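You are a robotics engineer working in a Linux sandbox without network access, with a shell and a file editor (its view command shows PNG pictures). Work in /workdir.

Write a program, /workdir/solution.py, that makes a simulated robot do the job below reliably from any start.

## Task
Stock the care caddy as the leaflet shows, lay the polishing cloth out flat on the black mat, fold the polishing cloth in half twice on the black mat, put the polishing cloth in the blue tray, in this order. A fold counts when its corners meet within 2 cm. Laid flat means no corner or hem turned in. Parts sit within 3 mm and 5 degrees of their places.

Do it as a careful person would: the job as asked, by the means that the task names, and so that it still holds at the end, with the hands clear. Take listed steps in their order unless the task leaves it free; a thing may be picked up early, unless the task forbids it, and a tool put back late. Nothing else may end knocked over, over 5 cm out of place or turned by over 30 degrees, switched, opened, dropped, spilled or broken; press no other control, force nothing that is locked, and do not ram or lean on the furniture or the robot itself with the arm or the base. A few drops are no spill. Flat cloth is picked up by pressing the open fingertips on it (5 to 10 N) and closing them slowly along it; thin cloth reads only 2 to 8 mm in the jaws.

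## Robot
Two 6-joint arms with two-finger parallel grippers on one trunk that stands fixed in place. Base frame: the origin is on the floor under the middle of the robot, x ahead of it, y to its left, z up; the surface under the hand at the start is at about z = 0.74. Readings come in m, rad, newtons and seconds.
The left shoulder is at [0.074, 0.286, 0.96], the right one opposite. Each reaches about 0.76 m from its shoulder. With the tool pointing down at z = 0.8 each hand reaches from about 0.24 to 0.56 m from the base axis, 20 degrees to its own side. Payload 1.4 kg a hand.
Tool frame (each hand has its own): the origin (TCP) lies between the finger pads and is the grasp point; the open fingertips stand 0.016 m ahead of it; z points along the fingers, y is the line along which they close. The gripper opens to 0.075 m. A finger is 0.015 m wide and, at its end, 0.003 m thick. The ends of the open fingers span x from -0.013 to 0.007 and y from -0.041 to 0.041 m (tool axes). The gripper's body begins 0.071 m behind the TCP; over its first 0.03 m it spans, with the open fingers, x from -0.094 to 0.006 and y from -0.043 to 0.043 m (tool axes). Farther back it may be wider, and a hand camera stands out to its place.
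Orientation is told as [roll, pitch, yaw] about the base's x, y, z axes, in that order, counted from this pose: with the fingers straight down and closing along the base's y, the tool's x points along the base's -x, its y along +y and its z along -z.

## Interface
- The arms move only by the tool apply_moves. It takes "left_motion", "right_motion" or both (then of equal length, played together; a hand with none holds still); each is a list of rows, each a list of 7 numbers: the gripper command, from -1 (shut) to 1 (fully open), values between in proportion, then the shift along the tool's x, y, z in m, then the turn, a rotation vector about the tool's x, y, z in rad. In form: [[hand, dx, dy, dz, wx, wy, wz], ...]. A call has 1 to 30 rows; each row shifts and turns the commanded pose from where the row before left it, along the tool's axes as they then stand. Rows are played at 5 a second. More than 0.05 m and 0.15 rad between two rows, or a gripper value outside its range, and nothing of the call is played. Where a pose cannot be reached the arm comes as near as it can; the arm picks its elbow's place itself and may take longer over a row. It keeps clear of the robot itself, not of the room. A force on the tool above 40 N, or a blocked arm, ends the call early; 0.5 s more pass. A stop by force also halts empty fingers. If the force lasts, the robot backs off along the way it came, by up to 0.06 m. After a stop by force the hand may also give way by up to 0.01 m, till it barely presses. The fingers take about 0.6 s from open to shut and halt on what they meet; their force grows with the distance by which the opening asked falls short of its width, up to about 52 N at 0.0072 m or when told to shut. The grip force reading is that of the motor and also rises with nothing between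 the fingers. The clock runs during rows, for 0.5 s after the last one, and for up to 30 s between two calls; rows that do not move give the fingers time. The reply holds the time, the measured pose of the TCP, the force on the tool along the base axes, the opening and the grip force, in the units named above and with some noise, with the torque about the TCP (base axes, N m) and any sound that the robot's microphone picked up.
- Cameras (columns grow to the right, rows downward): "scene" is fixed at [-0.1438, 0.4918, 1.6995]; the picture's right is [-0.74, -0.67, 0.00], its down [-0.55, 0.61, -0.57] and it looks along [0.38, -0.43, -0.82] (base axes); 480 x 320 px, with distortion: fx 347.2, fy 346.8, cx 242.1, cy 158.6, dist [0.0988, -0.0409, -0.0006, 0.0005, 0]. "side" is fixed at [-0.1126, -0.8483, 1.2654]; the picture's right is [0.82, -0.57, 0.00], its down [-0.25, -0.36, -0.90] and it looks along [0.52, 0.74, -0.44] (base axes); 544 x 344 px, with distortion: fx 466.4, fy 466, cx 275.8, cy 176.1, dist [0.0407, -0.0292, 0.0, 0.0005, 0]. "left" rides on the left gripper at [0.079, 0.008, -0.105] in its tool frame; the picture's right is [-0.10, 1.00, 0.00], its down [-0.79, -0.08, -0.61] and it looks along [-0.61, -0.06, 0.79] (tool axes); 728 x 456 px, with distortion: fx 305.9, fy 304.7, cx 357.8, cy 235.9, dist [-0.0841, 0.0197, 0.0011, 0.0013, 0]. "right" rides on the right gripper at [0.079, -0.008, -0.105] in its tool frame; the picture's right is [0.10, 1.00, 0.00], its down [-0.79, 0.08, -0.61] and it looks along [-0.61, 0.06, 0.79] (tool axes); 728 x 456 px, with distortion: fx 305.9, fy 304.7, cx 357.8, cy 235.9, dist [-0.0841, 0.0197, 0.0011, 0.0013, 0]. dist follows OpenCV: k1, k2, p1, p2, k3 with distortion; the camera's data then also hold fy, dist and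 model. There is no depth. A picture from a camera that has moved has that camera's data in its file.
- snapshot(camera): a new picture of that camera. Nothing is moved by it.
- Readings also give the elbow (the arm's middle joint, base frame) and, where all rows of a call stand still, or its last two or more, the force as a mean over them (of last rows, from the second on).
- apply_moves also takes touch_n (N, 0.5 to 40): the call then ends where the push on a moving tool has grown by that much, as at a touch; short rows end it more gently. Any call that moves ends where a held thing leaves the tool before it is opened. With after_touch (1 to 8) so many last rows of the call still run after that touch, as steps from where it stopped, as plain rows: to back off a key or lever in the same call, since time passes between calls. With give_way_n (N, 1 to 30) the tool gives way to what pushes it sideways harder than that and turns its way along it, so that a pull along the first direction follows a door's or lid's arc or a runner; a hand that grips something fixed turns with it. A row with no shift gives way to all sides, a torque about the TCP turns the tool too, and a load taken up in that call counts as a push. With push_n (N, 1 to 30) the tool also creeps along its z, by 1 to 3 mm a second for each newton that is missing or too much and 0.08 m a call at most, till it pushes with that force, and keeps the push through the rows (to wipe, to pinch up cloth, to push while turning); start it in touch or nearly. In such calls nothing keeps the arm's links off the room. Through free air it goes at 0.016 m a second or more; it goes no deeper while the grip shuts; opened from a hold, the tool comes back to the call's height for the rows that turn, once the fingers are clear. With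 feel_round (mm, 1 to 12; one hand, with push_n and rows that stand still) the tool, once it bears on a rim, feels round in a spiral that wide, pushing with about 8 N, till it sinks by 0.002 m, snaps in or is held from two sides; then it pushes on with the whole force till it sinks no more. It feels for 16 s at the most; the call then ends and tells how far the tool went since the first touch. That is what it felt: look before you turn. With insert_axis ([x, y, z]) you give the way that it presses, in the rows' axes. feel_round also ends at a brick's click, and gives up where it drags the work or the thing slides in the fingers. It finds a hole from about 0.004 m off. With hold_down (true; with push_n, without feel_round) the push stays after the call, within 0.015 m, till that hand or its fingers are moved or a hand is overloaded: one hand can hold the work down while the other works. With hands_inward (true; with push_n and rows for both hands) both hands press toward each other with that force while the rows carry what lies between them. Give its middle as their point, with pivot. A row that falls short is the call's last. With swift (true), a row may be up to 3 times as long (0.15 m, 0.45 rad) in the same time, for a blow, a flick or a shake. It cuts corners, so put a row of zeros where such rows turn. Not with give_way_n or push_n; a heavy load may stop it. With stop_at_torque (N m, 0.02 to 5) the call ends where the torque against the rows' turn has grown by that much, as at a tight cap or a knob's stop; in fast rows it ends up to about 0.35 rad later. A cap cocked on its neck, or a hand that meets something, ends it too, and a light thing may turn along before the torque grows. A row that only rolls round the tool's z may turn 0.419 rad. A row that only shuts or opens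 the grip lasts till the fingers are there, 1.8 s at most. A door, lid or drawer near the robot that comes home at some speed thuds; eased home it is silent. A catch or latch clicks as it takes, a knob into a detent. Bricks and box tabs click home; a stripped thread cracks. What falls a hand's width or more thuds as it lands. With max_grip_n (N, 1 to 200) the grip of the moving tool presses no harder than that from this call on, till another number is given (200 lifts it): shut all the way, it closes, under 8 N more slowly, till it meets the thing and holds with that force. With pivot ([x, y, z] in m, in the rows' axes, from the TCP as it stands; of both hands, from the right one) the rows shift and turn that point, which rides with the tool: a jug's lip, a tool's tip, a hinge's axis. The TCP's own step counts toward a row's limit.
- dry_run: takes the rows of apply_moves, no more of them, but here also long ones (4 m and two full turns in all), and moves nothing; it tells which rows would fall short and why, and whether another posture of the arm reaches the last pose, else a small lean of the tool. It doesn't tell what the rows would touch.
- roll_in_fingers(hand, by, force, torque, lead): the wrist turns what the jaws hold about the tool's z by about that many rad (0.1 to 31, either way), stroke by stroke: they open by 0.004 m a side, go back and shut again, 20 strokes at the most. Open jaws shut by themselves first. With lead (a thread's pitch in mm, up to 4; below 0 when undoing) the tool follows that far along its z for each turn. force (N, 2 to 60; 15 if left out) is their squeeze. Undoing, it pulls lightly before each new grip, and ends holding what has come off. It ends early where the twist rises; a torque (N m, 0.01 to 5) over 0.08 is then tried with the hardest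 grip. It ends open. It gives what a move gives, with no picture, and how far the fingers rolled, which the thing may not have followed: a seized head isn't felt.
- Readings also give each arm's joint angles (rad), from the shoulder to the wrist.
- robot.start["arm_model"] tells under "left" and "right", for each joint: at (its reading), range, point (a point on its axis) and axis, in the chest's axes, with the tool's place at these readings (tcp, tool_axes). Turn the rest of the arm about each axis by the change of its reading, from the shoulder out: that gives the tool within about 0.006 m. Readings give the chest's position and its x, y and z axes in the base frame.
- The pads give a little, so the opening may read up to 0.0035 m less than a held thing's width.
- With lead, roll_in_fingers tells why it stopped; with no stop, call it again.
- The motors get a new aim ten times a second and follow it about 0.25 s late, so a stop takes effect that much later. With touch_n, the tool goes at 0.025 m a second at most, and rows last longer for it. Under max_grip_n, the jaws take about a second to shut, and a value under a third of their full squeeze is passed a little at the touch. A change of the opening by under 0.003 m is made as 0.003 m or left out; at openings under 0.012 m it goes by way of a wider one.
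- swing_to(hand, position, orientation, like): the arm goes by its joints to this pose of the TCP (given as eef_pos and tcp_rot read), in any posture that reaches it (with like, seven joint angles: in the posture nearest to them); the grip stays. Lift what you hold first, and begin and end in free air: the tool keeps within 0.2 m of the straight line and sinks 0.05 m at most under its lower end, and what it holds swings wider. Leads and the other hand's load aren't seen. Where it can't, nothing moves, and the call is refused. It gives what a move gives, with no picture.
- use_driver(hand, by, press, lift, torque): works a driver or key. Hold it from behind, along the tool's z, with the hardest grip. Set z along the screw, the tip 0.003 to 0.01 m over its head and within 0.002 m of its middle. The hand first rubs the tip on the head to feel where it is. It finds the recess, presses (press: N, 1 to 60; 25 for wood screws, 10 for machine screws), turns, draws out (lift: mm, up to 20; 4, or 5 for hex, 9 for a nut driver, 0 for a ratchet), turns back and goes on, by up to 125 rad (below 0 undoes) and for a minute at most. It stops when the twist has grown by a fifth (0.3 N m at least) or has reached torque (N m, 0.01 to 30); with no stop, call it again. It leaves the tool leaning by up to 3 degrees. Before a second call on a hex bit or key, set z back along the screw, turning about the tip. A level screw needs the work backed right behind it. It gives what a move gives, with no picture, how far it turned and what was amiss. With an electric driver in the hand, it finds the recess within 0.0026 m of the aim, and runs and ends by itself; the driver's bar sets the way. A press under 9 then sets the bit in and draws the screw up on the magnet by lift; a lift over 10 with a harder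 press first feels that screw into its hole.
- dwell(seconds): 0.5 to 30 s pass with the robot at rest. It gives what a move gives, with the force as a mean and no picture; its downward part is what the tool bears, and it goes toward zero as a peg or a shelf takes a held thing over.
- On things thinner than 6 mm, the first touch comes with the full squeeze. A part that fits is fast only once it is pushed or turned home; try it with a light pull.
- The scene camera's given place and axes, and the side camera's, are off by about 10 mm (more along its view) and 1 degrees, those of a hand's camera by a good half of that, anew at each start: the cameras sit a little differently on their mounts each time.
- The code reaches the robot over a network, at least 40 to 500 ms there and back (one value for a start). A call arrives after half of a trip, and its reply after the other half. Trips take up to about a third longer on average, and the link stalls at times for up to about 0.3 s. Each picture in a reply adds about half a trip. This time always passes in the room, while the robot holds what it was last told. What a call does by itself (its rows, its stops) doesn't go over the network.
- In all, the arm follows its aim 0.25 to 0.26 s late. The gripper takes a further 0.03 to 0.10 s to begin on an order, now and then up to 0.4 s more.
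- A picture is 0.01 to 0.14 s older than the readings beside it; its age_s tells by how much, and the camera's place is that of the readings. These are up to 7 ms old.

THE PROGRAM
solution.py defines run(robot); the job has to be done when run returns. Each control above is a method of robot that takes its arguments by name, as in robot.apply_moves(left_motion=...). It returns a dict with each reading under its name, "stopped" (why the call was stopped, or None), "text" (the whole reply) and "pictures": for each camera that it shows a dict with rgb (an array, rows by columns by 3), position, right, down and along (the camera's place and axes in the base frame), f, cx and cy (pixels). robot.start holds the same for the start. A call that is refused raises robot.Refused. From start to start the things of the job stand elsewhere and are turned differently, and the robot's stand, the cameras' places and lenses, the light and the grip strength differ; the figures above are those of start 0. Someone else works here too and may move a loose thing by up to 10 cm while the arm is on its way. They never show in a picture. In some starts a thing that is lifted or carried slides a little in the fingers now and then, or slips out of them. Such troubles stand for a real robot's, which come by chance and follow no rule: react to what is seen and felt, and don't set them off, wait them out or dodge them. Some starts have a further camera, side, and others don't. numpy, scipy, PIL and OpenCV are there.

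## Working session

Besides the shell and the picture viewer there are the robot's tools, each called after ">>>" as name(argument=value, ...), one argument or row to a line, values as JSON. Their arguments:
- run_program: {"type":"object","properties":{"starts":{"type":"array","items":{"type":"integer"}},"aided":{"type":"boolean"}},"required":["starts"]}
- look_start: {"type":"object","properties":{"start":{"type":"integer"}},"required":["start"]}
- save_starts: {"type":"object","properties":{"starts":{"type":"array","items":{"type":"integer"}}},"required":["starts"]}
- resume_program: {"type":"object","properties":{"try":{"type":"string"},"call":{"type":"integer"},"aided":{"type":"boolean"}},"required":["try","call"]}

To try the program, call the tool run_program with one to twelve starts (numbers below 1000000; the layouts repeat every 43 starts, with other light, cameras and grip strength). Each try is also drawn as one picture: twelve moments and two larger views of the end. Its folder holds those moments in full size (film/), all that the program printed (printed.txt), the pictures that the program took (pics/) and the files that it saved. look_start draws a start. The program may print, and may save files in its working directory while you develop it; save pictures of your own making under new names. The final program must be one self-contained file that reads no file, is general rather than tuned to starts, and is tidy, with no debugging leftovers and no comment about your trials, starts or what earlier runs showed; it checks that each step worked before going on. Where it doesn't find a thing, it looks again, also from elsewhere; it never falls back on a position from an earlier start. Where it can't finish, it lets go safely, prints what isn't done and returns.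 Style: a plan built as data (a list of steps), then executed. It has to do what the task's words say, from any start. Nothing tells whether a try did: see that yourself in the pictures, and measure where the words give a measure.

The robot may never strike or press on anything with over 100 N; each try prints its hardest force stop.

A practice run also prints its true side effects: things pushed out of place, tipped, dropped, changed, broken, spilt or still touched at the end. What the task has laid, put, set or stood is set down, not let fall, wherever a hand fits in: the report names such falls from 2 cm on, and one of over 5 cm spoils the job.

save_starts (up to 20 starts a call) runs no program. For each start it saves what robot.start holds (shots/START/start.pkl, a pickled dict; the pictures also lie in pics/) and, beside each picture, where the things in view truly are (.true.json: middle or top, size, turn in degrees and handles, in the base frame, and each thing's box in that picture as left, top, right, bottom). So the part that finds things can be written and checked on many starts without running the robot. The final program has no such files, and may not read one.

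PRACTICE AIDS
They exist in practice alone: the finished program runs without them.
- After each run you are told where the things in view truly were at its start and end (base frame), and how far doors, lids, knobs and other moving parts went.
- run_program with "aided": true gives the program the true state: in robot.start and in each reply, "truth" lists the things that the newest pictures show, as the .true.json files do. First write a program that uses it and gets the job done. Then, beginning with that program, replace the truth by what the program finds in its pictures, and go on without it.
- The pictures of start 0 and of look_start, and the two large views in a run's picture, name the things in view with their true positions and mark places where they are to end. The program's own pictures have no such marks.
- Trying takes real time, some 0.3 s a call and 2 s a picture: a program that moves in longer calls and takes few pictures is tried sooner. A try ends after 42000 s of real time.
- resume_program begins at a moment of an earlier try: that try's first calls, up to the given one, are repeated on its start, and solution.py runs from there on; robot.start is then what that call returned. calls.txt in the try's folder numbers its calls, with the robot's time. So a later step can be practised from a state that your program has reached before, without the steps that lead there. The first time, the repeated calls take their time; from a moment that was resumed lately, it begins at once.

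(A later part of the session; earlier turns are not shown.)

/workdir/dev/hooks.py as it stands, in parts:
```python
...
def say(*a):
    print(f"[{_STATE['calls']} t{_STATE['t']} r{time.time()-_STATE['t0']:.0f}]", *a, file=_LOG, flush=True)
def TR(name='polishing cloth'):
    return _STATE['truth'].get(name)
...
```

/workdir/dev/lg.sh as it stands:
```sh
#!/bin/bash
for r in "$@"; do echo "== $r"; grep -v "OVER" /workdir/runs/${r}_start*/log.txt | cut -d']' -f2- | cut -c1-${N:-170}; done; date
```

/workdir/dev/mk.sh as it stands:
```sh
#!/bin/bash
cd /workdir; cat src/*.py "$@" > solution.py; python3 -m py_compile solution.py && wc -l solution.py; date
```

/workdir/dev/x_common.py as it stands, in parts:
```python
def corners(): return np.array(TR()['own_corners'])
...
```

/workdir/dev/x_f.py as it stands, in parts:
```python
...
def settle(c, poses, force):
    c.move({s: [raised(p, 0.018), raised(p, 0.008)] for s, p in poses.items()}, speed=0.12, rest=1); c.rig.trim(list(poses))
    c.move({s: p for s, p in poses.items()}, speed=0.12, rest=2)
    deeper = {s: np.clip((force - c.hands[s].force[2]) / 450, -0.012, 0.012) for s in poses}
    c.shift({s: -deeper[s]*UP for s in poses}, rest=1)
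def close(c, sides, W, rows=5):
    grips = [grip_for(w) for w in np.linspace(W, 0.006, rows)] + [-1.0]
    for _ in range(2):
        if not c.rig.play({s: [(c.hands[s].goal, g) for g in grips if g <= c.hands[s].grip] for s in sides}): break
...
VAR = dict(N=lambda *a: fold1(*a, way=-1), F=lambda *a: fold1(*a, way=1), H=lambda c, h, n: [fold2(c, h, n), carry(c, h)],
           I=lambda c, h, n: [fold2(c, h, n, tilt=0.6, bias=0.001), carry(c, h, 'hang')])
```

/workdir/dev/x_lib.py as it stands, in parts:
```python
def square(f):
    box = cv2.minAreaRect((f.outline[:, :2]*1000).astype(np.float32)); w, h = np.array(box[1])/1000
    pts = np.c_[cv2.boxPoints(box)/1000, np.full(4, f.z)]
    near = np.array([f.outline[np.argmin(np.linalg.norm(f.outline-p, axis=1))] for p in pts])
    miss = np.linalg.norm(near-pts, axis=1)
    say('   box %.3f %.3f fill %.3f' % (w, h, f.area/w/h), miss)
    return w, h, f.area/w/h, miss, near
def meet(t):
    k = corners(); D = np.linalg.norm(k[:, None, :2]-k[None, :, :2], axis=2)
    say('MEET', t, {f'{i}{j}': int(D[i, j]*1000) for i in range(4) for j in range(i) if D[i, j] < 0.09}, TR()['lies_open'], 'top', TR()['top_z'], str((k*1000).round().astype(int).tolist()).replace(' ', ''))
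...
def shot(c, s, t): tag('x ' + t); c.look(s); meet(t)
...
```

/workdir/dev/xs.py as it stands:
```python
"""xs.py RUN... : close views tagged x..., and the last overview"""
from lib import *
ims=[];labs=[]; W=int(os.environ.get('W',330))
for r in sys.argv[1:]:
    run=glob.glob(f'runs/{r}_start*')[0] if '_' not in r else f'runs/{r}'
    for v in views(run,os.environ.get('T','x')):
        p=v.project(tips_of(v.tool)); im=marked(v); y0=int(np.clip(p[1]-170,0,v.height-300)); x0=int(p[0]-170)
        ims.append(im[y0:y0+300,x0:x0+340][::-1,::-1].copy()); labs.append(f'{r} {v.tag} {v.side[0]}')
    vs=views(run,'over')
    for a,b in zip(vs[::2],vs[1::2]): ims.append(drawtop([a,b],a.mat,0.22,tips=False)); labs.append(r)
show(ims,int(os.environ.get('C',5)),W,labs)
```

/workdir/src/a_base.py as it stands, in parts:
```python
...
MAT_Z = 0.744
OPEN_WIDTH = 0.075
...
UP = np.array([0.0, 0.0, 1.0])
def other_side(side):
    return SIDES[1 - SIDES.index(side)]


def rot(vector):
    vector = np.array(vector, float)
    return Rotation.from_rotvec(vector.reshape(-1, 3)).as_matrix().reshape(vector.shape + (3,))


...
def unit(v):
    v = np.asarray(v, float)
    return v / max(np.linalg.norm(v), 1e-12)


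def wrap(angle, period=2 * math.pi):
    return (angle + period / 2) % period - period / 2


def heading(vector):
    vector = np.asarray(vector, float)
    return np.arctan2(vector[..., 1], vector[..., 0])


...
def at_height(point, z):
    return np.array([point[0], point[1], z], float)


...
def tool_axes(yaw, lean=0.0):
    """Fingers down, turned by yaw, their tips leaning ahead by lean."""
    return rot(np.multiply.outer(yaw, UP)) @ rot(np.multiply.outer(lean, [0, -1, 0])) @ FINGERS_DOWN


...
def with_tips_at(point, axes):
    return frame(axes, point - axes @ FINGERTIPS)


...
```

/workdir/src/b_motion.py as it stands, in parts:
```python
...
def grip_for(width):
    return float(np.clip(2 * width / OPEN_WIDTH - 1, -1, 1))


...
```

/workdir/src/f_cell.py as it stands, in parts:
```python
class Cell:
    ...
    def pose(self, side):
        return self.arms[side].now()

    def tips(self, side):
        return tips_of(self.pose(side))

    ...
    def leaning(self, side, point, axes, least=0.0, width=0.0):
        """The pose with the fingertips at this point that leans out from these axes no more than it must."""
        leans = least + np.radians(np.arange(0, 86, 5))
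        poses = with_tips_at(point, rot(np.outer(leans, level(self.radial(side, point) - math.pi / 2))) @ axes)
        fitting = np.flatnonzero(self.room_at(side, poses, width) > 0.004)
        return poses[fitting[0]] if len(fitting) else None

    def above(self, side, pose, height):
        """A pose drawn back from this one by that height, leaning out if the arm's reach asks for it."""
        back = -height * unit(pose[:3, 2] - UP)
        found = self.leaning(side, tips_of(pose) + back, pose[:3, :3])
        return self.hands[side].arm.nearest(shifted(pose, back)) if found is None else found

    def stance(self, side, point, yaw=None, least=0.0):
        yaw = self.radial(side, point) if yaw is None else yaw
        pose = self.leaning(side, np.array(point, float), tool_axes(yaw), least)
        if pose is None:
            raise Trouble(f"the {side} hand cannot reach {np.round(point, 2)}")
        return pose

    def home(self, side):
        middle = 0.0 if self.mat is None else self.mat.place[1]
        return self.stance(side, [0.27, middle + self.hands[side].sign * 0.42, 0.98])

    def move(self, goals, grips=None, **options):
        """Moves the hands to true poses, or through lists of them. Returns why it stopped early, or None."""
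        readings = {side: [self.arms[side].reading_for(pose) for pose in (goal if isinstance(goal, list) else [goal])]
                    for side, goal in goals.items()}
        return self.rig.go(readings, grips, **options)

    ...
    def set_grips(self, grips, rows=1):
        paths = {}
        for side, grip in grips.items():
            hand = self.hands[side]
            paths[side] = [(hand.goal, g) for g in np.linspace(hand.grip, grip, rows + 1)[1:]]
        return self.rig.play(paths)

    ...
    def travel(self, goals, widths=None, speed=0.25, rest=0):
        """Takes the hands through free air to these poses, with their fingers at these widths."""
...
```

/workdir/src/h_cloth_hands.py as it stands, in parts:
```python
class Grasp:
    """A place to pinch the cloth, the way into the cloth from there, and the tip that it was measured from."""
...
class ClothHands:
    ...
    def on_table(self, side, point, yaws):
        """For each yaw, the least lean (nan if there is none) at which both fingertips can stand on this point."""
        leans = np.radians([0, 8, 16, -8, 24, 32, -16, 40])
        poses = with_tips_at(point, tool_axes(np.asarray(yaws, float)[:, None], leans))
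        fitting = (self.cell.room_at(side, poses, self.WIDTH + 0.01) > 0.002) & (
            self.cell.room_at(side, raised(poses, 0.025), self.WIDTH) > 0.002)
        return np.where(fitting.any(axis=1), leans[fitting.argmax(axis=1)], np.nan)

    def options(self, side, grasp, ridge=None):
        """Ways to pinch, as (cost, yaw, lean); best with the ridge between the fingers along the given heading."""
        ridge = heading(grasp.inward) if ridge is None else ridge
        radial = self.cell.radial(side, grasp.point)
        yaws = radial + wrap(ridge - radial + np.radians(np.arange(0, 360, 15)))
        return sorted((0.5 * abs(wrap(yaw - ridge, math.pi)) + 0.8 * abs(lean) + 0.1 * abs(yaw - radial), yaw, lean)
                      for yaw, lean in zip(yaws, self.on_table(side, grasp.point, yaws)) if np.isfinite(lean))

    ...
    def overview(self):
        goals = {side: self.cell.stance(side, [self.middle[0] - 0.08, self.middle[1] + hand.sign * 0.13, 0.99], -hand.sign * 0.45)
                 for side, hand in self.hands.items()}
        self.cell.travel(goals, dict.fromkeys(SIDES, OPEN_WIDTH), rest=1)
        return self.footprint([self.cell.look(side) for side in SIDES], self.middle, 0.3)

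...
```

>>> resume_program(
  try="runs/035_start8",
  call=103,
  aided=true,
)

```text
start 8: the program ran to its end; ended at 242 s after 50 calls; force stops 0; side effects: none; picture: runs/042_start8/film.png
truly, at the start (base frame, m): floor oil bottle middle [0.314, -0.403, 0.79], turned -117.0 degrees; beeswax jar middle [0.422, -0.539, 0.76], turned 117.0 degrees; felt buffer middle [0.393, -0.356, 0.764], turned 5.0 degrees; light stain pot middle [0.314, -0.329, 0.763], turned 89.0 degrees; dark stain pot middle [0.355, -0.461, 0.763], turned -173.0 degrees; polishing cloth middle [0.61, 0.236, 0.764], its own corners [[0.577, 0.231, 0.741], [0.613, 0.154, 0.741], [0.541, 0.197, 0.779], [0.698, 0.308, 0.741]], 18% lying open; black mat top [0.453, -0.07, 0.744], turned -90.0 degrees; tray top [0.41, 0.253, 0.744], turned -87.0 degrees; care caddy middle [0.523, -0.395, 0.753], turned -90.0 degrees; blue tray middle [0.41, 0.253, 0.75], turned -87.0 degrees
truly, at the end (base frame, m): floor oil bottle middle [0.314, -0.403, 0.79], turned -117.0 degrees; beeswax jar middle [0.422, -0.539, 0.76], turned 117.0 degrees; felt buffer middle [0.393, -0.356, 0.764], turned 5.0 degrees; light stain pot middle [0.314, -0.329, 0.763], turned 89.0 degrees; dark stain pot middle [0.355, -0.461, 0.763], turned -173.0 degrees; polishing cloth middle [0.409, 0.246, 0.748], its own corners [[0.359, 0.161, 0.746], [0.356, 0.162, 0.745], [0.344, 0.175, 0.745], [0.352, 0.184, 0.757]], 27% lying open; black mat top [0.453, -0.07, 0.744], turned -90.0 degrees; tray top [0.41, 0.253, 0.744], turned -87.0 degrees; blue tray middle [0.41, 0.253, 0.75], turned -87.0 degrees; care caddy middle [0.523, -0.395, 0.753], turned -90.0 degrees
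```

>>> resume_program(
  try="runs/035_start8",
  call=103,
  aided=true,
)

```text
start 8: the program ran to its end; ended at 244 s after 48 calls; force stops 0; side effects: none; picture: runs/043_start8/film.png
truly, at the start (base frame, m): floor oil bottle middle [0.314, -0.403, 0.79], turned -117.0 degrees; beeswax jar middle [0.422, -0.539, 0.76], turned 117.0 degrees; felt buffer middle [0.393, -0.356, 0.764], turned 5.0 degrees; light stain pot middle [0.314, -0.329, 0.763], turned 89.0 degrees; dark stain pot middle [0.355, -0.461, 0.763], turned -173.0 degrees; polishing cloth middle [0.61, 0.236, 0.764], its own corners [[0.577, 0.231, 0.741], [0.613, 0.154, 0.741], [0.541, 0.197, 0.779], [0.698, 0.308, 0.741]], 18% lying open; black mat top [0.453, -0.07, 0.744], turned -90.0 degrees; tray top [0.41, 0.253, 0.744], turned -87.0 degrees; care caddy middle [0.523, -0.395, 0.753], turned -90.0 degrees; blue tray middle [0.41, 0.253, 0.75], turned -87.0 degrees
truly, at the end (base frame, m): floor oil bottle middle [0.314, -0.403, 0.79], turned -117.0 degrees; beeswax jar middle [0.422, -0.539, 0.76], turned 117.0 degrees; felt buffer middle [0.393, -0.356, 0.764], turned 5.0 degrees; light stain pot middle [0.314, -0.329, 0.763], turned 89.0 degrees; dark stain pot middle [0.355, -0.461, 0.763], turned -173.0 degrees; polishing cloth middle [0.411, 0.25, 0.749], its own corners [[0.373, 0.157, 0.745], [0.371, 0.159, 0.745], [0.356, 0.18, 0.745], [0.36, 0.178, 0.759]], 27% lying open; black mat top [0.453, -0.07, 0.744], turned -90.0 degrees; tray top [0.41, 0.253, 0.744], turned -87.0 degrees; blue tray middle [0.41, 0.253, 0.75], turned -87.0 degrees; care caddy middle [0.523, -0.395, 0.753], turned -90.0 degrees
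```

```bash
cd /workdir; N=170 dev/lg.sh 042 043; C=7 W=260 ./py dev/xs.py 042 043
```

```text
== 042
 variant H
    box 0.291 0.148 fill 0.983 [0.006 0.005 0.003 0.004]
 y hover seen [[-146.0, -143.0], [150.0, 148.0]] [[-82.0, 62.0], [-85.0, 61.0]] true [-145.  142.  144. -138.] [61. 60. 64. 64.] 0.075
 x ridge seen [[-98.0, -132.0], [105.0, 141.0]] [[-76.0, 61.0], [-82.0, 59.0]] true [-134.  134.  137. -128.] [59. 60. 63. 63.] 0.0497
 y again seen [[-99.0, -123.0], [100.0, 118.0]] [[-106.0, 39.0], [-103.0, 47.0]] true [-124.  111.  112. -109.] [40. 49. 52. 47.] 0.0035
 MEET held {'10': 6, '20': 27, '21': 20, '30': 10, '31': 4, '32': 18} 0.22 top 0.791 [[366,-97,745],[363,-91,748],[349,-76,745],[364,-87,756]]
 MEET free {'10': 5, '20': 26, '21': 20, '30': 13, '31': 7, '32': 13} 0.27 top 0.768 [[366,-96,745],[363,-91,747],[349,-76,745],[360,-84,756]]
    box 0.154 0.150 fill 0.914 [0.01  0.011 0.012 0.008]
 MEET carry shut {'10': 5, '20': 24, '21': 19, '30': 16, '31': 11, '32': 10} 0.25 top 0.772 [[364,-104,745],[362,-99,746],[349,-85,745],[359,-88,757]]
 0.0032
 MEET carry top {'10': 2, '20': 22, '21': 20, '30': 11, '31': 10, '32': 13} 0.23 top 0.803 [[359,111,745],[357,112,745],[345,129,741],[356,122,763]]
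 MEET held {'10': 3, '20': 19, '21': 17, '30': 17, '31': 16, '32': 10} 0.25 top 0.777 [[358,161,745],[355,162,745],[344,175,745],[354,178,756]]
 MEET tray {'10': 3, '20': 20, '21': 17, '30': 24, '31': 22, '32': 12} 0.27 top 0.768 [[359,161,746],[356,162,745],[344,175,745],[352,184,757]]
    box 0.151 0.060 fill 0.781 [0.001 0.01  0.022 0.001]
 MEET end {'10': 3, '20': 20, '21': 17, '30': 24, '31': 22, '32': 12} 0.27 top 0.768 [[359,161,746],[356,162,745],[344,175,745],[352,184,757]]
== 043
 variant I
    box 0.291 0.148 fill 0.983 [0.006 0.005 0.003 0.003]
 y hover seen [[-147.0, -144.0], [148.0, 147.0]] [[-80.0, 64.0], [-86.0, 62.0]] true [-146.  141.  143. -139.] [63. 61. 65. 65.] 0.075
 x ridge seen [[-99.0, -133.0], [108.0, 142.0]] [[-76.0, 59.0], [-80.0, 62.0]] true [-135.  135.  138. -129.] [59. 62. 65. 62.] 0.0497
 y again seen [[-95.0, -129.0], [109.0, 133.0]] [[-94.0, 38.0], [-101.0, 48.0]] true [-129.  123.  125. -122.] [39. 50. 53. 43.] 0.0053
 MEET held {'10': 6, '20': 23, '21': 18, '30': 9, '31': 5, '32': 13} 0.23 top 0.8 [[379,-107,745],[373,-107,745],[359,-95,745],[371,-102,757]]
 MEET free {'10': 6, '20': 23, '21': 18, '30': 10, '31': 6, '32': 13} 0.27 top 0.762 [[379,-108,745],[373,-108,745],[359,-96,745],[371,-102,757]]
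    box 0.155 0.147 fill 0.943 [0.01  0.01  0.006 0.006]
 MEET carry shut {'10': 6, '20': 22, '21': 17, '30': 14, '31': 11, '32': 11} 0.24 top 0.769 [[382,-113,746],[376,-113,745],[362,-102,745],[373,-102,757]]
 0.0085
 MEET carry top {'10': 4, '20': 36, '21': 35, '30': 13, '31': 10, '32': 41} 0.1 top 0.911 [[386,146,749],[382,145,756],[365,176,752],[377,136,775]]
 MEET held {'10': 3, '20': 29, '21': 25, '30': 24, '31': 21, '32': 5} 0.26 top 0.774 [[373,156,745],[371,159,746],[356,180,745],[360,177,760]]
 MEET tray {'10': 2, '20': 28, '21': 25, '30': 24, '31': 21, '32': 4} 0.27 top 0.771 [[373,157,745],[371,159,745],[356,180,745],[360,178,759]]
    box 0.154 0.058 fill 0.744 [0.    0.018 0.035 0.001]
 MEET end {'10': 2, '20': 28, '21': 25, '30': 24, '31': 21, '32': 4} 0.27 top 0.771 [[373,157,745],[371,159,745],[356,180,745],[360,178,759]]
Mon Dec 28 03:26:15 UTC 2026
```

View /workdir/view/a.png

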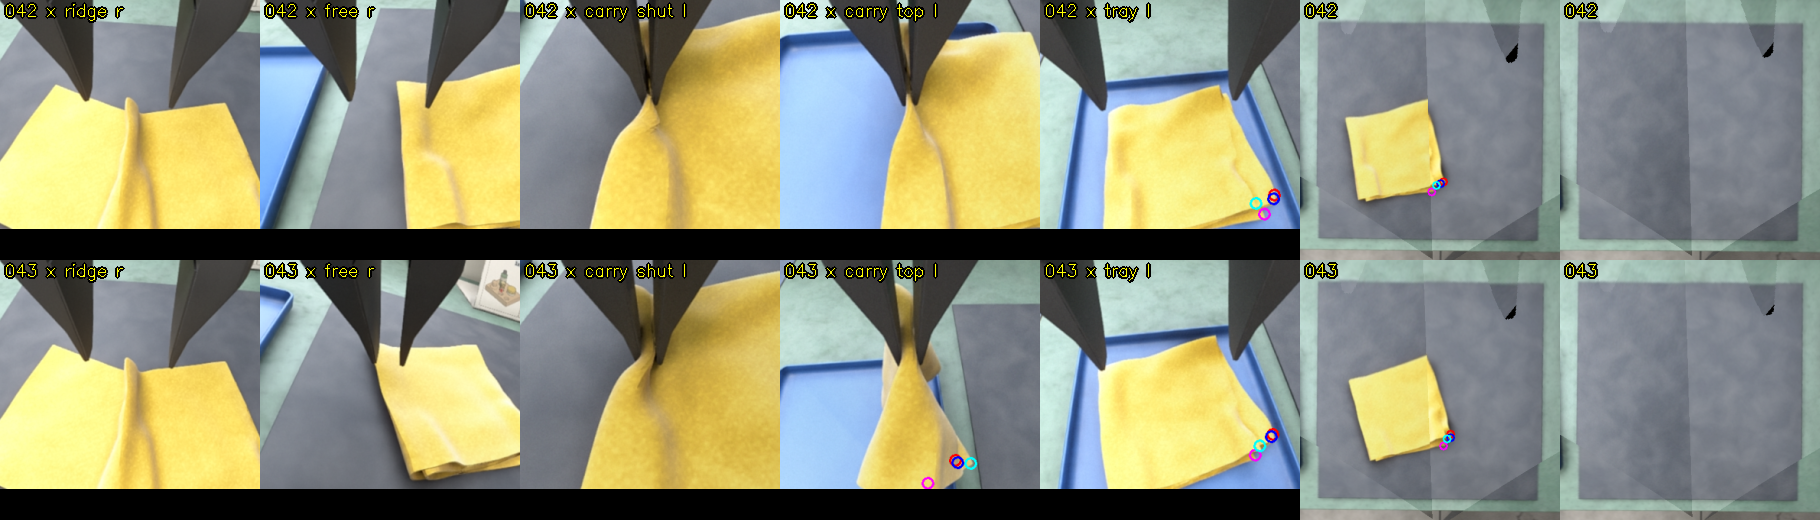

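```bash
cd /workdir; ls runs/042_start8/ck; cp runs/012_start8/ck/start.pkl runs/042_start8/ck/; cat > dev/x_g.py <<'E'

def square_up(c, h, near, depth=0.02, ends=(0.036,), force=4, s='right', W=0.075):
    k = corners().mean(0); tip = near[np.argmin(np.linalg.norm(near-k, axis=1))]; far = near[np.argmax(np.linalg.norm(near-k, axis=1))]; inw = unit(far-tip)
    c.travel({other_side(s): c.home(other_side(s))}); say('tip', tip, 'true', k)
    p = at_height(k + depth*inw, MAT_Z); _, yaw, lean = h.options(s, Grasp(p, inw))[0]; pose = with_tips_at(p, tool_axes(yaw, lean)); say(math.degrees(yaw), math.degrees(heading(inw)), lean)
    c.travel({s: c.above(s, pose, 0.05)}, {s: W}, rest=1); settle(c, {s: pose}, force); shot(c, s, 'down'); hand = c.hands[s]
    for w in ends:
        c.set_grips({s: grip_for(w)}, int((W-w)/0.008)+1); shot(c, s, 'w%d' % (1000*w)); say(hand.width)
        c.set_grips({s: grip_for(W)}, 4); shot(c, s, 'open')
    c.move({s: c.above(s, c.pose(s), 0.06)})
VAR.update(S1=lambda *a: square_up(*a, ends=(0.038, 0.025, 0.0)), S2=lambda *a: square_up(*a, depth=0.028, ends=(0.045, 0.03, 0.0)), S3=lambda *a: square_up(*a, depth=0.012, ends=(0.018, 0.0)))
E
echo "042_start8 $(ls runs/042_start8/ck | grep -v start | head -1| cut -d. -f1) 44 S1 S2 S3" > dev/resume.txt; cat dev/resume.txt; dev/mk.sh dev/hooks.py dev/x_common.py dev/x_lib.py dev/x_f.py dev/x_g.py
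```

```text
135.pkl
153.pkl
start.pkl
042_start8 135 44 S1 S2 S3
1591 solution.py
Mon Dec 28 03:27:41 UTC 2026
```

>>> resume_program(
  try="runs/042_start8",
  call=135,
  aided=true,
)

```text
start 8: the program ran to its end; ended at 263 s after 25 calls; force stops 0; side effects: none; picture: runs/044_start8/film.png
truly, at the start (base frame, m): floor oil bottle middle [0.314, -0.403, 0.79], turned -117.0 degrees; beeswax jar middle [0.422, -0.539, 0.76], turned 117.0 degrees; felt buffer middle [0.393, -0.356, 0.764], turned 5.0 degrees; light stain pot middle [0.314, -0.329, 0.763], turned 89.0 degrees; dark stain pot middle [0.355, -0.461, 0.763], turned -173.0 degrees; polishing cloth middle [0.61, 0.236, 0.764], its own corners [[0.577, 0.231, 0.741], [0.613, 0.154, 0.741], [0.541, 0.197, 0.779], [0.698, 0.308, 0.741]], 18% lying open; black mat top [0.453, -0.07, 0.744], turned -90.0 degrees; tray top [0.41, 0.253, 0.744], turned -87.0 degrees; care caddy middle [0.523, -0.395, 0.753], turned -90.0 degrees; blue tray middle [0.41, 0.253, 0.75], turned -87.0 degrees
truly, at the end (base frame, m): floor oil bottle middle [0.314, -0.403, 0.79], turned -117.0 degrees; beeswax jar middle [0.422, -0.539, 0.76], turned 117.0 degrees; felt buffer middle [0.393, -0.356, 0.764], turned 5.0 degrees; light stain pot middle [0.314, -0.329, 0.763], turned 89.0 degrees; dark stain pot middle [0.355, -0.461, 0.763], turned -173.0 degrees; polishing cloth middle [0.411, -0.01, 0.749], its own corners [[0.369, -0.09, 0.745], [0.36, -0.09, 0.745], [0.349, -0.077, 0.745], [0.363, -0.08, 0.761]], 26% lying open; black mat top [0.453, -0.07, 0.744], turned -90.0 degrees; tray top [0.41, 0.253, 0.744], turned -87.0 degrees; blue tray middle [0.41, 0.253, 0.75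], turned -87.0 degrees; care caddy middle [0.523, -0.395, 0.753], turned -90.0 degrees
```

>>> resume_program(
  try="runs/042_start8",
  call=135,
  aided=true,
)

```text
start 8: the program ran to its end; ended at 265 s after 27 calls; force stops 0; side effects: none; picture: runs/045_start8/film.png
truly, at the start (base frame, m): floor oil bottle middle [0.314, -0.403, 0.79], turned -117.0 degrees; beeswax jar middle [0.422, -0.539, 0.76], turned 117.0 degrees; felt buffer middle [0.393, -0.356, 0.764], turned 5.0 degrees; light stain pot middle [0.314, -0.329, 0.763], turned 89.0 degrees; dark stain pot middle [0.355, -0.461, 0.763], turned -173.0 degrees; polishing cloth middle [0.61, 0.236, 0.764], its own corners [[0.577, 0.231, 0.741], [0.613, 0.154, 0.741], [0.541, 0.197, 0.779], [0.698, 0.308, 0.741]], 18% lying open; black mat top [0.453, -0.07, 0.744], turned -90.0 degrees; tray top [0.41, 0.253, 0.744], turned -87.0 degrees; care caddy middle [0.523, -0.395, 0.753], turned -90.0 degrees; blue tray middle [0.41, 0.253, 0.75], turned -87.0 degrees
truly, at the end (base frame, m): floor oil bottle middle [0.314, -0.403, 0.79], turned -117.0 degrees; beeswax jar middle [0.422, -0.539, 0.76], turned 117.0 degrees; felt buffer middle [0.393, -0.356, 0.764], turned 5.0 degrees; light stain pot middle [0.314, -0.329, 0.763], turned 89.0 degrees; dark stain pot middle [0.355, -0.461, 0.763], turned -173.0 degrees; polishing cloth middle [0.413, -0.015, 0.75], its own corners [[0.358, -0.091, 0.745], [0.361, -0.09, 0.745], [0.355, -0.08, 0.745], [0.359, -0.086, 0.766]], 25% lying open; black mat top [0.453, -0.07, 0.744], turned -90.0 degrees; tray top [0.41, 0.253, 0.744], turned -87.0 degrees; blue tray middle [0.41, 0.253, 0.75], turned -87.0 degrees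; care caddy middle [0.523, -0.395, 0.753], turned -90.0 degrees
```

>>> resume_program(
  try="runs/042_start8",
  call=135,
  aided=true,
)

```text
start 8: the program ran to its end; ended at 257 s after 23 calls; force stops 0; side effects: none; picture: runs/046_start8/film.png
truly, at the start (base frame, m): floor oil bottle middle [0.314, -0.403, 0.79], turned -117.0 degrees; beeswax jar middle [0.422, -0.539, 0.76], turned 117.0 degrees; felt buffer middle [0.393, -0.356, 0.764], turned 5.0 degrees; light stain pot middle [0.314, -0.329, 0.763], turned 89.0 degrees; dark stain pot middle [0.355, -0.461, 0.763], turned -173.0 degrees; polishing cloth middle [0.61, 0.236, 0.764], its own corners [[0.577, 0.231, 0.741], [0.613, 0.154, 0.741], [0.541, 0.197, 0.779], [0.698, 0.308, 0.741]], 18% lying open; black mat top [0.453, -0.07, 0.744], turned -90.0 degrees; tray top [0.41, 0.253, 0.744], turned -87.0 degrees; care caddy middle [0.523, -0.395, 0.753], turned -90.0 degrees; blue tray middle [0.41, 0.253, 0.75], turned -87.0 degrees
truly, at the end (base frame, m): floor oil bottle middle [0.314, -0.403, 0.79], turned -117.0 degrees; beeswax jar middle [0.422, -0.539, 0.76], turned 117.0 degrees; felt buffer middle [0.393, -0.356, 0.764], turned 5.0 degrees; light stain pot middle [0.314, -0.329, 0.763], turned 89.0 degrees; dark stain pot middle [0.355, -0.461, 0.763], turned -173.0 degrees; polishing cloth middle [0.412, -0.017, 0.749], its own corners [[0.377, -0.094, 0.745], [0.369, -0.095, 0.751], [0.365, -0.09, 0.745], [0.365, -0.093, 0.763]], 25% lying open; black mat top [0.453, -0.07, 0.744], turned -90.0 degrees; tray top [0.41, 0.253, 0.744], turned -87.0 degrees; blue tray middle [0.41, 0.253, 0.75], turned -87.0 degrees; care caddy middle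 [0.523, -0.395, 0.753], turned -90.0 degrees
```

```bash
cd /workdir; N=170 dev/lg.sh 044 045 046; C=8 W=230 ./py dev/xs.py 044 045 046
```

```text
== 044
 variant S1
    box 0.154 0.150 fill 0.912 [0.01  0.011 0.012 0.008]
 tip [ 0.365 -0.094  0.747] true [ 0.359 -0.087  0.748]
 56.126304407062186 56.126304407062186 0.0
 MEET down {'10': 6, '20': 24, '21': 19, '30': 12, '31': 6, '32': 13} 0.27 top 0.768 [[364,-97,745],[363,-91,747],[350,-77,745],[361,-85,755]]
 MEET w38 {'10': 6, '20': 20, '21': 14, '30': 9, '31': 10, '32': 17} 0.26 top 0.77 [[365,-89,746],[359,-88,745],[349,-77,745],[366,-80,767]]
 0.0382
 MEET open {'10': 6, '20': 20, '21': 15, '30': 8, '31': 6, '32': 13} 0.26 top 0.766 [[365,-90,745],[359,-89,745],[349,-77,745],[361,-83,760]]
 MEET w25 {'10': 7, '20': 16, '21': 15, '30': 11, '31': 16, '32': 15} 0.25 top 0.772 [[364,-84,747],[359,-89,745],[349,-77,745],[364,-73,769]]
 0.0251
 MEET open {'10': 5, '20': 20, '21': 16, '30': 10, '31': 7, '32': 11} 0.26 top 0.766 [[366,-91,746],[361,-90,745],[350,-78,745],[361,-82,760]]
 MEET w0 {'10': 11, '20': 20, '21': 15, '30': 9, '31': 18, '32': 21} 0.25 top 0.775 [[369,-82,747],[359,-88,745],[349,-76,745],[370,-73,771]]
 0.0083
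 MEET open {'10': 9, '20': 23, '21': 17, '30': 11, '31': 10, '32': 14} 0.26 top 0.767 [[369,-90,745],[360,-90,745],[349,-77,745],[363,-80,761]]
    box 0.147 0.144 fill 0.966 [0.008 0.009 0.005 0.002]
 MEET end {'10': 9, '20': 23, '21': 17, '30': 11, '31': 10, '32': 14} 0.26 top 0.767 [[369,-90,745],[360,-90,745],[349,-77,745],[363,-80,761]]
== 045
 variant S2
    box 0.153 0.151 fill 0.905 [0.012 0.011 0.01  0.01 ]
 tip [ 0.364 -0.093  0.747] true [ 0.359 -0.087  0.748]
 56.04029122624614 56.04029122624613 0.0
 MEET down {'10': 5, '20': 24, '21': 19, '30': 12, '31': 7, '32': 13} 0.26 top 0.767 [[365,-96,745],[364,-91,746],[350,-77,745],[361,-84,755]]
 MEET w45 {'10': 8, '20': 12, '21': 5, '30': 4, '31': 12, '32': 15} 0.24 top 0.775 [[367,-84,747],[359,-84,754],[356,-79,745],[371,-83,774]]
 0.0428
 MEET open {'10': 5, '20': 25, '21': 19, '30': 12, '31': 7, '32': 14} 0.27 top 0.767 [[368,-99,745],[365,-94,747],[352,-79,745],[364,-87,756]]
 MEET w30 {'10': 3, '20': 11, '21': 13, '30': 10, '31': 7, '32': 17} 0.23 top 0.781 [[358,-82,756],[361,-82,763],[354,-71,759],[368,-82,776]]
 0.0301
 MEET open {'10': 3, '20': 24, '21': 21, '30': 10, '31': 7, '32': 15} 0.27 top 0.766 [[366,-97,745],[365,-94,746],[350,-78,745],[363,-87,757]]
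    note apply_moves {} {'stopped': 'stopped in row 9 (right hand): the held thing left the tool; the commanded pose is now the measured one', 'stopped in row 9 (right ha
 MEET w0 {'10': 8, '20': 19, '21': 11, '30': 21, '31': 12, '32': 9} 0.2 top 0.788 [[357,-93,768],[361,-85,760],[360,-74,755],[369,-75,788]]
 0.0115
 MEET open {'10': 3, '20': 11, '21': 11, '30': 6, '31': 5, '32': 7} 0.25 top 0.772 [[358,-91,745],[361,-90,745],[355,-80,745],[360,-85,767]]
    box 0.146 0.143 fill 0.958 [0.005 0.005 0.007 0.003]
 MEET end {'10': 3, '20': 11, '21': 11, '30': 5, '31': 4, '32': 7} 0.25 top 0.771 [[358,-91,745],[361,-90,745],[355,-80,745],[359,-86,766]]
== 046
 variant S3
    box 0.153 0.151 fill 0.905 [0.012 0.011 0.01  0.01 ]
 tip [ 0.364 -0.093  0.747] true [ 0.359 -0.087  0.748]
 56.041572369680644 56.04157236968065 0.0
 MEET down {'10': 6, '20': 24, '21': 19, '30': 13, '31': 8, '32': 12} 0.27 top 0.767 [[363,-97,745],[363,-91,747],[349,-77,745],[359,-84,755]]
 MEET w18 {'10': 6, '20': 3, '21': 3, '30': 4, '31': 5, '32': 4} 0.23 top 0.778 [[370,-83,746],[364,-86,759],[367,-85,745],[366,-81,774]]
 0.0184
 MEET open {'10': 3, '20': 12, '21': 9, '30': 9, '31': 5, '32': 3} 0.26 top 0.766 [[369,-96,745],[366,-94,751],[360,-87,745],[362,-90,760]]
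 MEET w0 {'10': 2, '20': 4, '21': 2, '30': 5, '31': 3, '32': 1} 0.22 top 0.781 [[370,-84,749],[368,-85,760],[366,-86,746],[365,-86,773]]
 0.0076
 MEET open {'10': 8, '20': 11, '21': 5, '30': 11, '31': 3, '32': 3} 0.25 top 0.767 [[377,-94,745],[369,-94,751],[366,-90,745],[366,-93,762]]
    box 0.147 0.142 fill 0.940 [0.006 0.014 0.008 0.002]
 MEET end {'10': 8, '20': 12, '21': 6, '30': 12, '31': 4, '32': 3} 0.25 top 0.768 [[377,-94,745],[369,-95,751],[365,-90,745],[365,-93,763]]
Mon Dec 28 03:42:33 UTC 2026
```

View /workdir/view/a.png

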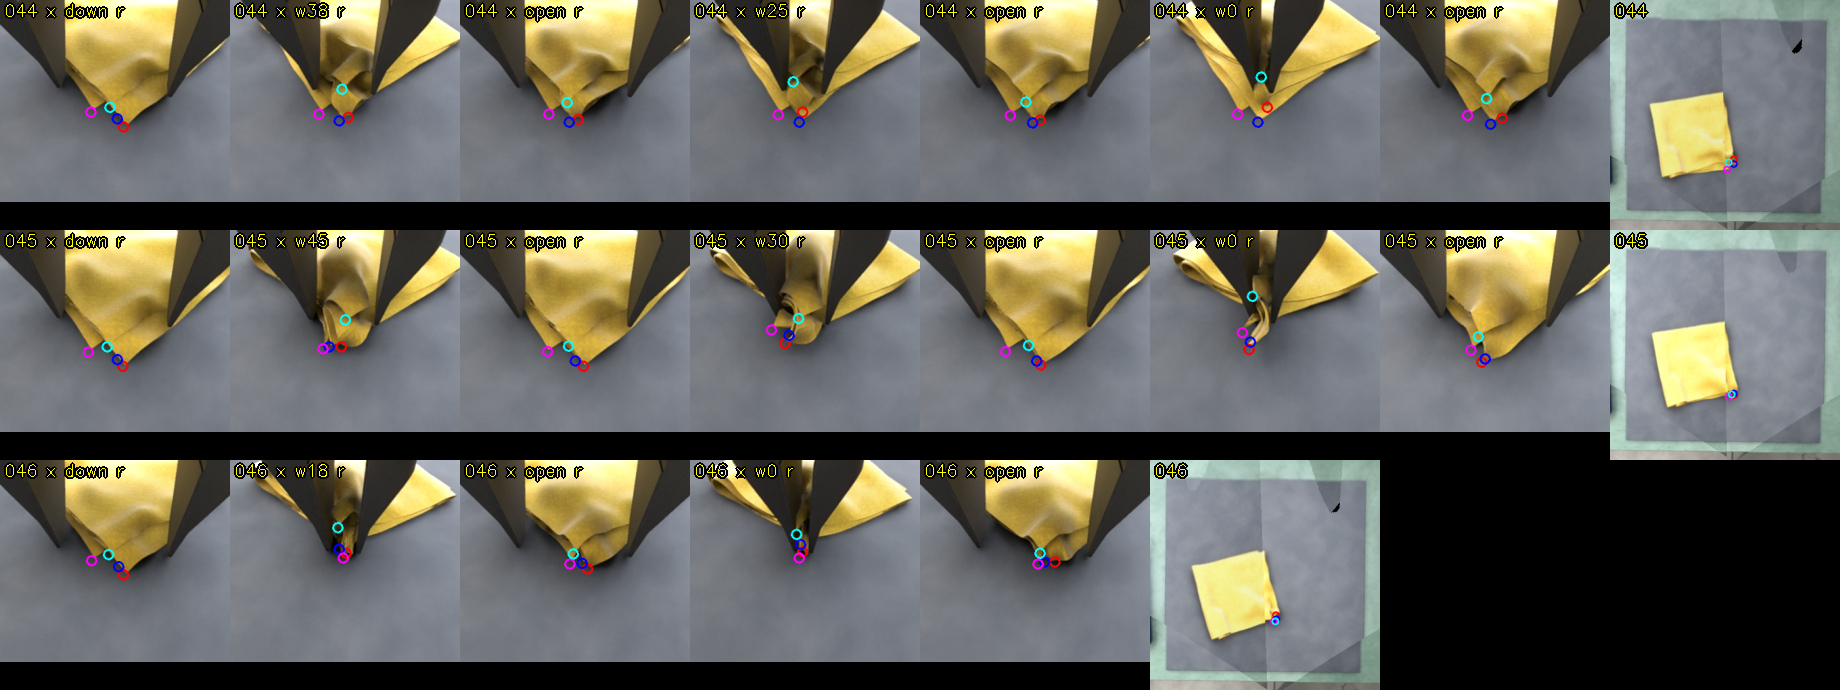

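```bash
cd /workdir; cat > dev/x_g.py <<'E'

def square_up(c, h, depth=0.012, w=0.018, force=6, s='right', W=0.07, inw=None):
    k = corners().mean(0); inw = unit((np.array(TR()['centre']) - k)*[1, 1, 0])
    c.travel({other_side(s): c.home(other_side(s))}); tray = c.room.things.pop('tray')
    p = at_height(k + depth*inw, MAT_Z); _, yaw, lean = h.options(s, Grasp(p, inw))[0]; pose = with_tips_at(p, tool_axes(yaw, lean)); say(math.degrees(yaw), math.degrees(heading(inw)), lean)
    c.travel({s: c.above(s, pose, 0.05)}, {s: W}, rest=1); shot(c, s, 'before'); settle(c, {s: pose}, force); say(c.hands[s].force, c.tips(s))
    c.set_grips({s: grip_for(w)}, int((W-w)/0.008)+1); meet('shut'); c.set_grips({s: grip_for(0.045)}, 3)
    c.move({s: c.above(s, c.pose(s), 0.05)}, {s: grip_for(0.045)}); c.set_grips({s: 1.0}); shot(c, s, 'squared'); c.room.things['tray'] = tray
def carry2(c, h, kind, W=0.06, force=6, depth=0.022):
    f = h.overview(); near = square(f)[4]; s = 'left'; c.travel({'right': c.home('right')}); hand = c.hands[s]
    apex = near[np.argmax(near @ (X+Y))]; out = unit(apex - near[np.argmin(near @ (X+Y))]); tray = c.room.things['tray'].pose
    ty = rot(wrap(heading(tray[:3, 0]), math.pi/2)*UP) @ Y; tx = np.cross(ty, UP); mid = at_height(tray[:3, 3], MAT_Z)
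    p = at_height(apex - depth*out, MAT_Z); yaw = heading(out); way = unit(tx+ty); end = mid + (0.112-depth)*way; yaw2 = heading(way)
    pose = with_tips_at(p, tool_axes(yaw, h.on_table(s, p, [yaw])[0]))
    c.travel({s: c.above(s, pose, 0.06)}, {s: W}, rest=1); settle(c, {s: pose}, force); close(c, [s], W, 7); shot(c, s, 'carry shut'); say(hand.width)
    if kind == 'hang':
        poses = [c.leaning(s, at_height(p - b*out, MAT_Z + z), tool_axes(yaw)) for b, z in ((0.005, 0.07), (0.04, 0.14), (0.08, 0.215))]
        poses += [c.leaning(s, at_height(end - back*way, MAT_Z + z), tool_axes(yaw2)) for back, z in [(0.18, 0.215), (0.17, 0.17), (0.14, 0.14), (0.08, 0.10), (0.035, 0.06), (0.01, 0.03), (0, 0.008)]]
    else:
        start = end - 0.09*way
        poses = [c.leaning(s, at_height(p + share*(start-p), MAT_Z + z), tool_axes(yaw + share*(yaw2-yaw))) for share, z in ((0.03, 0.03), (0.15, 0.05), (0.6, 0.055), (1, 0.055))]
        poses += [c.leaning(s, at_height(end - back*way, MAT_Z + z), tool_axes(yaw2)) for back, z in [(0.04, 0.04), (0.005, 0.025), (0, 0.008)]]
    c.move({s: poses[:4]}, {s: -1.0}, speed=0.13); shot(c, s, 'carry top'); c.move({s: poses[4:]}, speed=0.13); meet('held')
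    c.set_grips({s: grip_for(0.03)}, 3); c.move({s: c.above(s, c.pose(s), 0.06)})
    c.travel({s: c.stance(s, mid + [-0.02, 0, 0.12], 0.0)}, {s: OPEN_WIDTH}); shot(c, s, 'tray')
VAR.update(K1=lambda c, h, n: [square_up(c, h), carry2(c, h, 'drag'), square_up(c, h, s='left', W=0.055)], K2=lambda c, h, n: [square_up(c, h, depth=0.008, w=0.014), carry2(c, h, 'hang'), square_up(c, h, s='left', W=0.055)])
E
echo "042_start8 135 47 K1 K2" > dev/resume.txt; dev/mk.sh dev/hooks.py dev/x_common.py dev/x_lib.py dev/x_f.py dev/x_g.py
```

```text
1606 solution.py
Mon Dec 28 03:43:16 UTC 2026
```

>>> resume_program(
  try="runs/042_start8",
  call=135,
  aided=true,
)

```text
start 8: the program ran to its end; ended at 320 s after 48 calls; force stops 0; side effects: none; picture: runs/047_start8/film.png
truly, at the start (base frame, m): floor oil bottle middle [0.314, -0.403, 0.79], turned -117.0 degrees; beeswax jar middle [0.422, -0.539, 0.76], turned 117.0 degrees; felt buffer middle [0.393, -0.356, 0.764], turned 5.0 degrees; light stain pot middle [0.314, -0.329, 0.763], turned 89.0 degrees; dark stain pot middle [0.355, -0.461, 0.763], turned -173.0 degrees; polishing cloth middle [0.61, 0.236, 0.764], its own corners [[0.577, 0.231, 0.741], [0.613, 0.154, 0.741], [0.541, 0.197, 0.779], [0.698, 0.308, 0.741]], 18% lying open; black mat top [0.453, -0.07, 0.744], turned -90.0 degrees; tray top [0.41, 0.253, 0.744], turned -87.0 degrees; care caddy middle [0.523, -0.395, 0.753], turned -90.0 degrees; blue tray middle [0.41, 0.253, 0.75], turned -87.0 degrees
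truly, at the end (base frame, m): floor oil bottle middle [0.314, -0.403, 0.79], turned -117.0 degrees; beeswax jar middle [0.422, -0.539, 0.76], turned 117.0 degrees; felt buffer middle [0.393, -0.356, 0.764], turned 5.0 degrees; light stain pot middle [0.314, -0.329, 0.763], turned 89.0 degrees; dark stain pot middle [0.355, -0.461, 0.763], turned -173.0 degrees; polishing cloth middle [0.426, 0.251, 0.749], its own corners [[0.38, 0.169, 0.748], [0.376, 0.17, 0.747], [0.365, 0.175, 0.745], [0.376, 0.179, 0.762]], 27% lying open; black mat top [0.453, -0.07, 0.744], turned -90.0 degrees; tray top [0.41, 0.253, 0.744], turned -87.0 degrees; blue tray middle [0.41, 0.253, 0.75], turned -87.0 degrees; care caddy middle [0.523, -0.395, 0.753], turned -90.0 degrees
```

>>> resume_program(
  try="runs/042_start8",
  call=135,
  aided=true,
)

```text
start 8: the program ran to its end; ended at 296 s after 45 calls; force stops 0; side effects: none; picture: runs/048_start8/film.png
truly, at the start (base frame, m): floor oil bottle middle [0.314, -0.403, 0.79], turned -117.0 degrees; beeswax jar middle [0.422, -0.539, 0.76], turned 117.0 degrees; felt buffer middle [0.393, -0.356, 0.764], turned 5.0 degrees; light stain pot middle [0.314, -0.329, 0.763], turned 89.0 degrees; dark stain pot middle [0.355, -0.461, 0.763], turned -173.0 degrees; polishing cloth middle [0.61, 0.236, 0.764], its own corners [[0.577, 0.231, 0.741], [0.613, 0.154, 0.741], [0.541, 0.197, 0.779], [0.698, 0.308, 0.741]], 18% lying open; black mat top [0.453, -0.07, 0.744], turned -90.0 degrees; tray top [0.41, 0.253, 0.744], turned -87.0 degrees; care caddy middle [0.523, -0.395, 0.753], turned -90.0 degrees; blue tray middle [0.41, 0.253, 0.75], turned -87.0 degrees
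truly, at the end (base frame, m): floor oil bottle middle [0.314, -0.403, 0.79], turned -117.0 degrees; beeswax jar middle [0.422, -0.539, 0.76], turned 117.0 degrees; felt buffer middle [0.393, -0.356, 0.764], turned 5.0 degrees; light stain pot middle [0.314, -0.329, 0.763], turned 89.0 degrees; dark stain pot middle [0.355, -0.461, 0.763], turned -173.0 degrees; polishing cloth middle [0.417, 0.259, 0.753], its own corners [[0.371, 0.18, 0.745], [0.367, 0.187, 0.747], [0.367, 0.186, 0.745], [0.372, 0.179, 0.759]], 23% lying open; black mat top [0.453, -0.07, 0.744], turned -90.0 degrees; tray top [0.41, 0.253, 0.744], turned -87.0 degrees; blue tray middle [0.41, 0.253, 0.75], turned -87.0 degrees; care caddy middle [0.523, -0.395, 0.753], turned -90.0 degrees
```

```bash
cd /workdir; N=170 dev/lg.sh 047 048; C=9 W=210 ./py dev/xs.py 047 048
```

```text
== 047
 variant K1
    box 0.153 0.151 fill 0.905 [0.012 0.011 0.01  0.01 ]
 56.13800266894685 56.13800266894684 0.0
 MEET before {'10': 5, '20': 26, '21': 20, '30': 13, '31': 7, '32': 13} 0.27 top 0.768 [[366,-96,745],[363,-91,747],[349,-76,745],[360,-84,756]]
 [-0.6  0.8  3.1] [ 0.367 -0.077  0.749]
 MEET shut {'10': 5, '20': 4, '21': 9, '30': 4, '31': 7, '32': 4} 0.23 top 0.775 [[363,-83,745],[358,-80,752],[367,-83,746],[365,-79,770]]
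 MEET squared {'10': 6, '20': 10, '21': 5, '30': 9, '31': 4, '32': 1} 0.25 top 0.768 [[364,-91,745],[359,-87,751],[358,-82,745],[358,-83,764]]
    box 0.146 0.143 fill 0.938 [0.005 0.011 0.008 0.003]
 MEET carry shut {'10': 6, '20': 15, '21': 9, '30': 14, '31': 9, '32': 4} 0.24 top 0.772 [[361,-92,745],[357,-87,746],[352,-79,745],[356,-78,753]]
 0.0044
 MEET carry top {'10': 5, '20': 13, '21': 8, '30': 15, '31': 12, '32': 7} 0.22 top 0.818 [[390,89,745],[385,89,745],[377,92,745],[378,99,753]]
 MEET held {'10': 5, '20': 12, '21': 8, '30': 15, '31': 14, '32': 11} 0.24 top 0.778 [[384,169,748],[379,169,745],[372,173,745],[377,183,754]]
 MEET tray {'10': 4, '20': 11, '21': 7, '30': 15, '31': 14, '32': 11} 0.26 top 0.764 [[384,169,749],[380,169,746],[373,172,745],[377,183,756]]
 59.01016437117805 59.01016437117805 0.0
 MEET before {'10': 4, '20': 11, '21': 7, '30': 15, '31': 14, '32': 11} 0.26 top 0.764 [[384,169,749],[380,169,746],[373,172,745],[377,183,756]]
 [-0.9  1.3  3.8] [0.384 0.183 0.748]
 MEET shut {'10': 2, '20': 4, '21': 3, '30': 9, '31': 10, '32': 13} 0.25 top 0.775 [[381,173,759],[379,174,760],[377,171,746],[385,182,771]]
 MEET squared {'10': 4, '20': 16, '21': 12, '30': 10, '31': 8, '32': 11} 0.27 top 0.765 [[380,169,748],[376,170,747],[365,175,745],[376,179,762]]
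    box 0.149 0.055 fill 0.577 [0.    0.011 0.027 0.013]
 MEET end {'10': 4, '20': 16, '21': 12, '30': 10, '31': 8, '32': 11} 0.27 top 0.765 [[380,169,748],[376,170,747],[365,175,745],[376,179,762]]
== 048
 variant K2
    box 0.153 0.151 fill 0.904 [0.012 0.011 0.01  0.01 ]
 56.13800266894685 56.13800266894684 0.0
 MEET before {'10': 5, '20': 26, '21': 20, '30': 13, '31': 7, '32': 13} 0.27 top 0.768 [[366,-96,745],[363,-91,747],[349,-76,745],[360,-84,756]]
 [ 1.   0.6 -0.6] [ 0.365 -0.08   0.749]
 MEET shut {'10': 3, '20': 1, '21': 4, '30': 8, '31': 11, '32': 8} 0.24 top 0.776 [[362,-78,745],[359,-78,750],[363,-79,745],[370,-75,772]]
 MEET squared {'10': 4, '20': 7, '21': 5, '30': 7, '31': 4, '32': 1} 0.25 top 0.772 [[363,-85,745],[359,-84,749],[358,-79,745],[358,-80,767]]
    box 0.145 0.144 fill 0.945 [0.006 0.013 0.005 0.002]
 MEET carry shut {'10': 3, '20': 13, '21': 11, '30': 10, '31': 8, '32': 3} 0.23 top 0.768 [[360,-90,745],[362,-87,745],[356,-77,745],[357,-80,757]]
 0.0028
 MEET carry top {'10': 19, '20': 29, '21': 9, '30': 12, '31': 28, '32': 36} 0.11 top 0.979 [[319,123,812],[325,142,804],[327,151,800],[307,120,820]]
 MEET held {'10': 15, '20': 25, '21': 10, '30': 6, '31': 8, '32': 19} 0.22 top 0.778 [[380,172,745],[371,184,745],[363,191,745],[377,178,754]]
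 MEET tray {'10': 14, '20': 24, '21': 9, '30': 6, '31': 7, '32': 17} 0.23 top 0.774 [[379,172,745],[370,183,745],[363,190,745],[376,178,754]]
 58.47427579565071 58.47427579565073 0.0
 MEET before {'10': 14, '20': 24, '21': 9, '30': 6, '31': 7, '32': 17} 0.23 top 0.774 [[379,172,745],[370,183,745],[363,190,745],[376,178,754]]
 [0.3 1.  5.7] [0.377 0.19  0.747]
 MEET shut {'10': 4, '20': 7, '21': 2, '30': 9, '31': 5, '32': 5} 0.21 top 0.777 [[371,186,761],[375,184,748],[377,182,745],[380,186,770]]
 MEET squared {'10': 8, '20': 7, '21': 1, '30': 1, '31': 9, '32': 8} 0.23 top 0.772 [[371,180,745],[367,187,747],[367,186,745],[372,179,759]]
    box 0.125 0.047 fill 0.677 [0.001 0.015 0.028 0.001]
 MEET end {'10': 8, '20': 7, '21': 1, '30': 1, '31': 9, '32': 8} 0.23 top 0.772 [[371,180,745],[367,187,747],[367,186,745],[372,179,759]]
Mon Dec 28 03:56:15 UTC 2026
```

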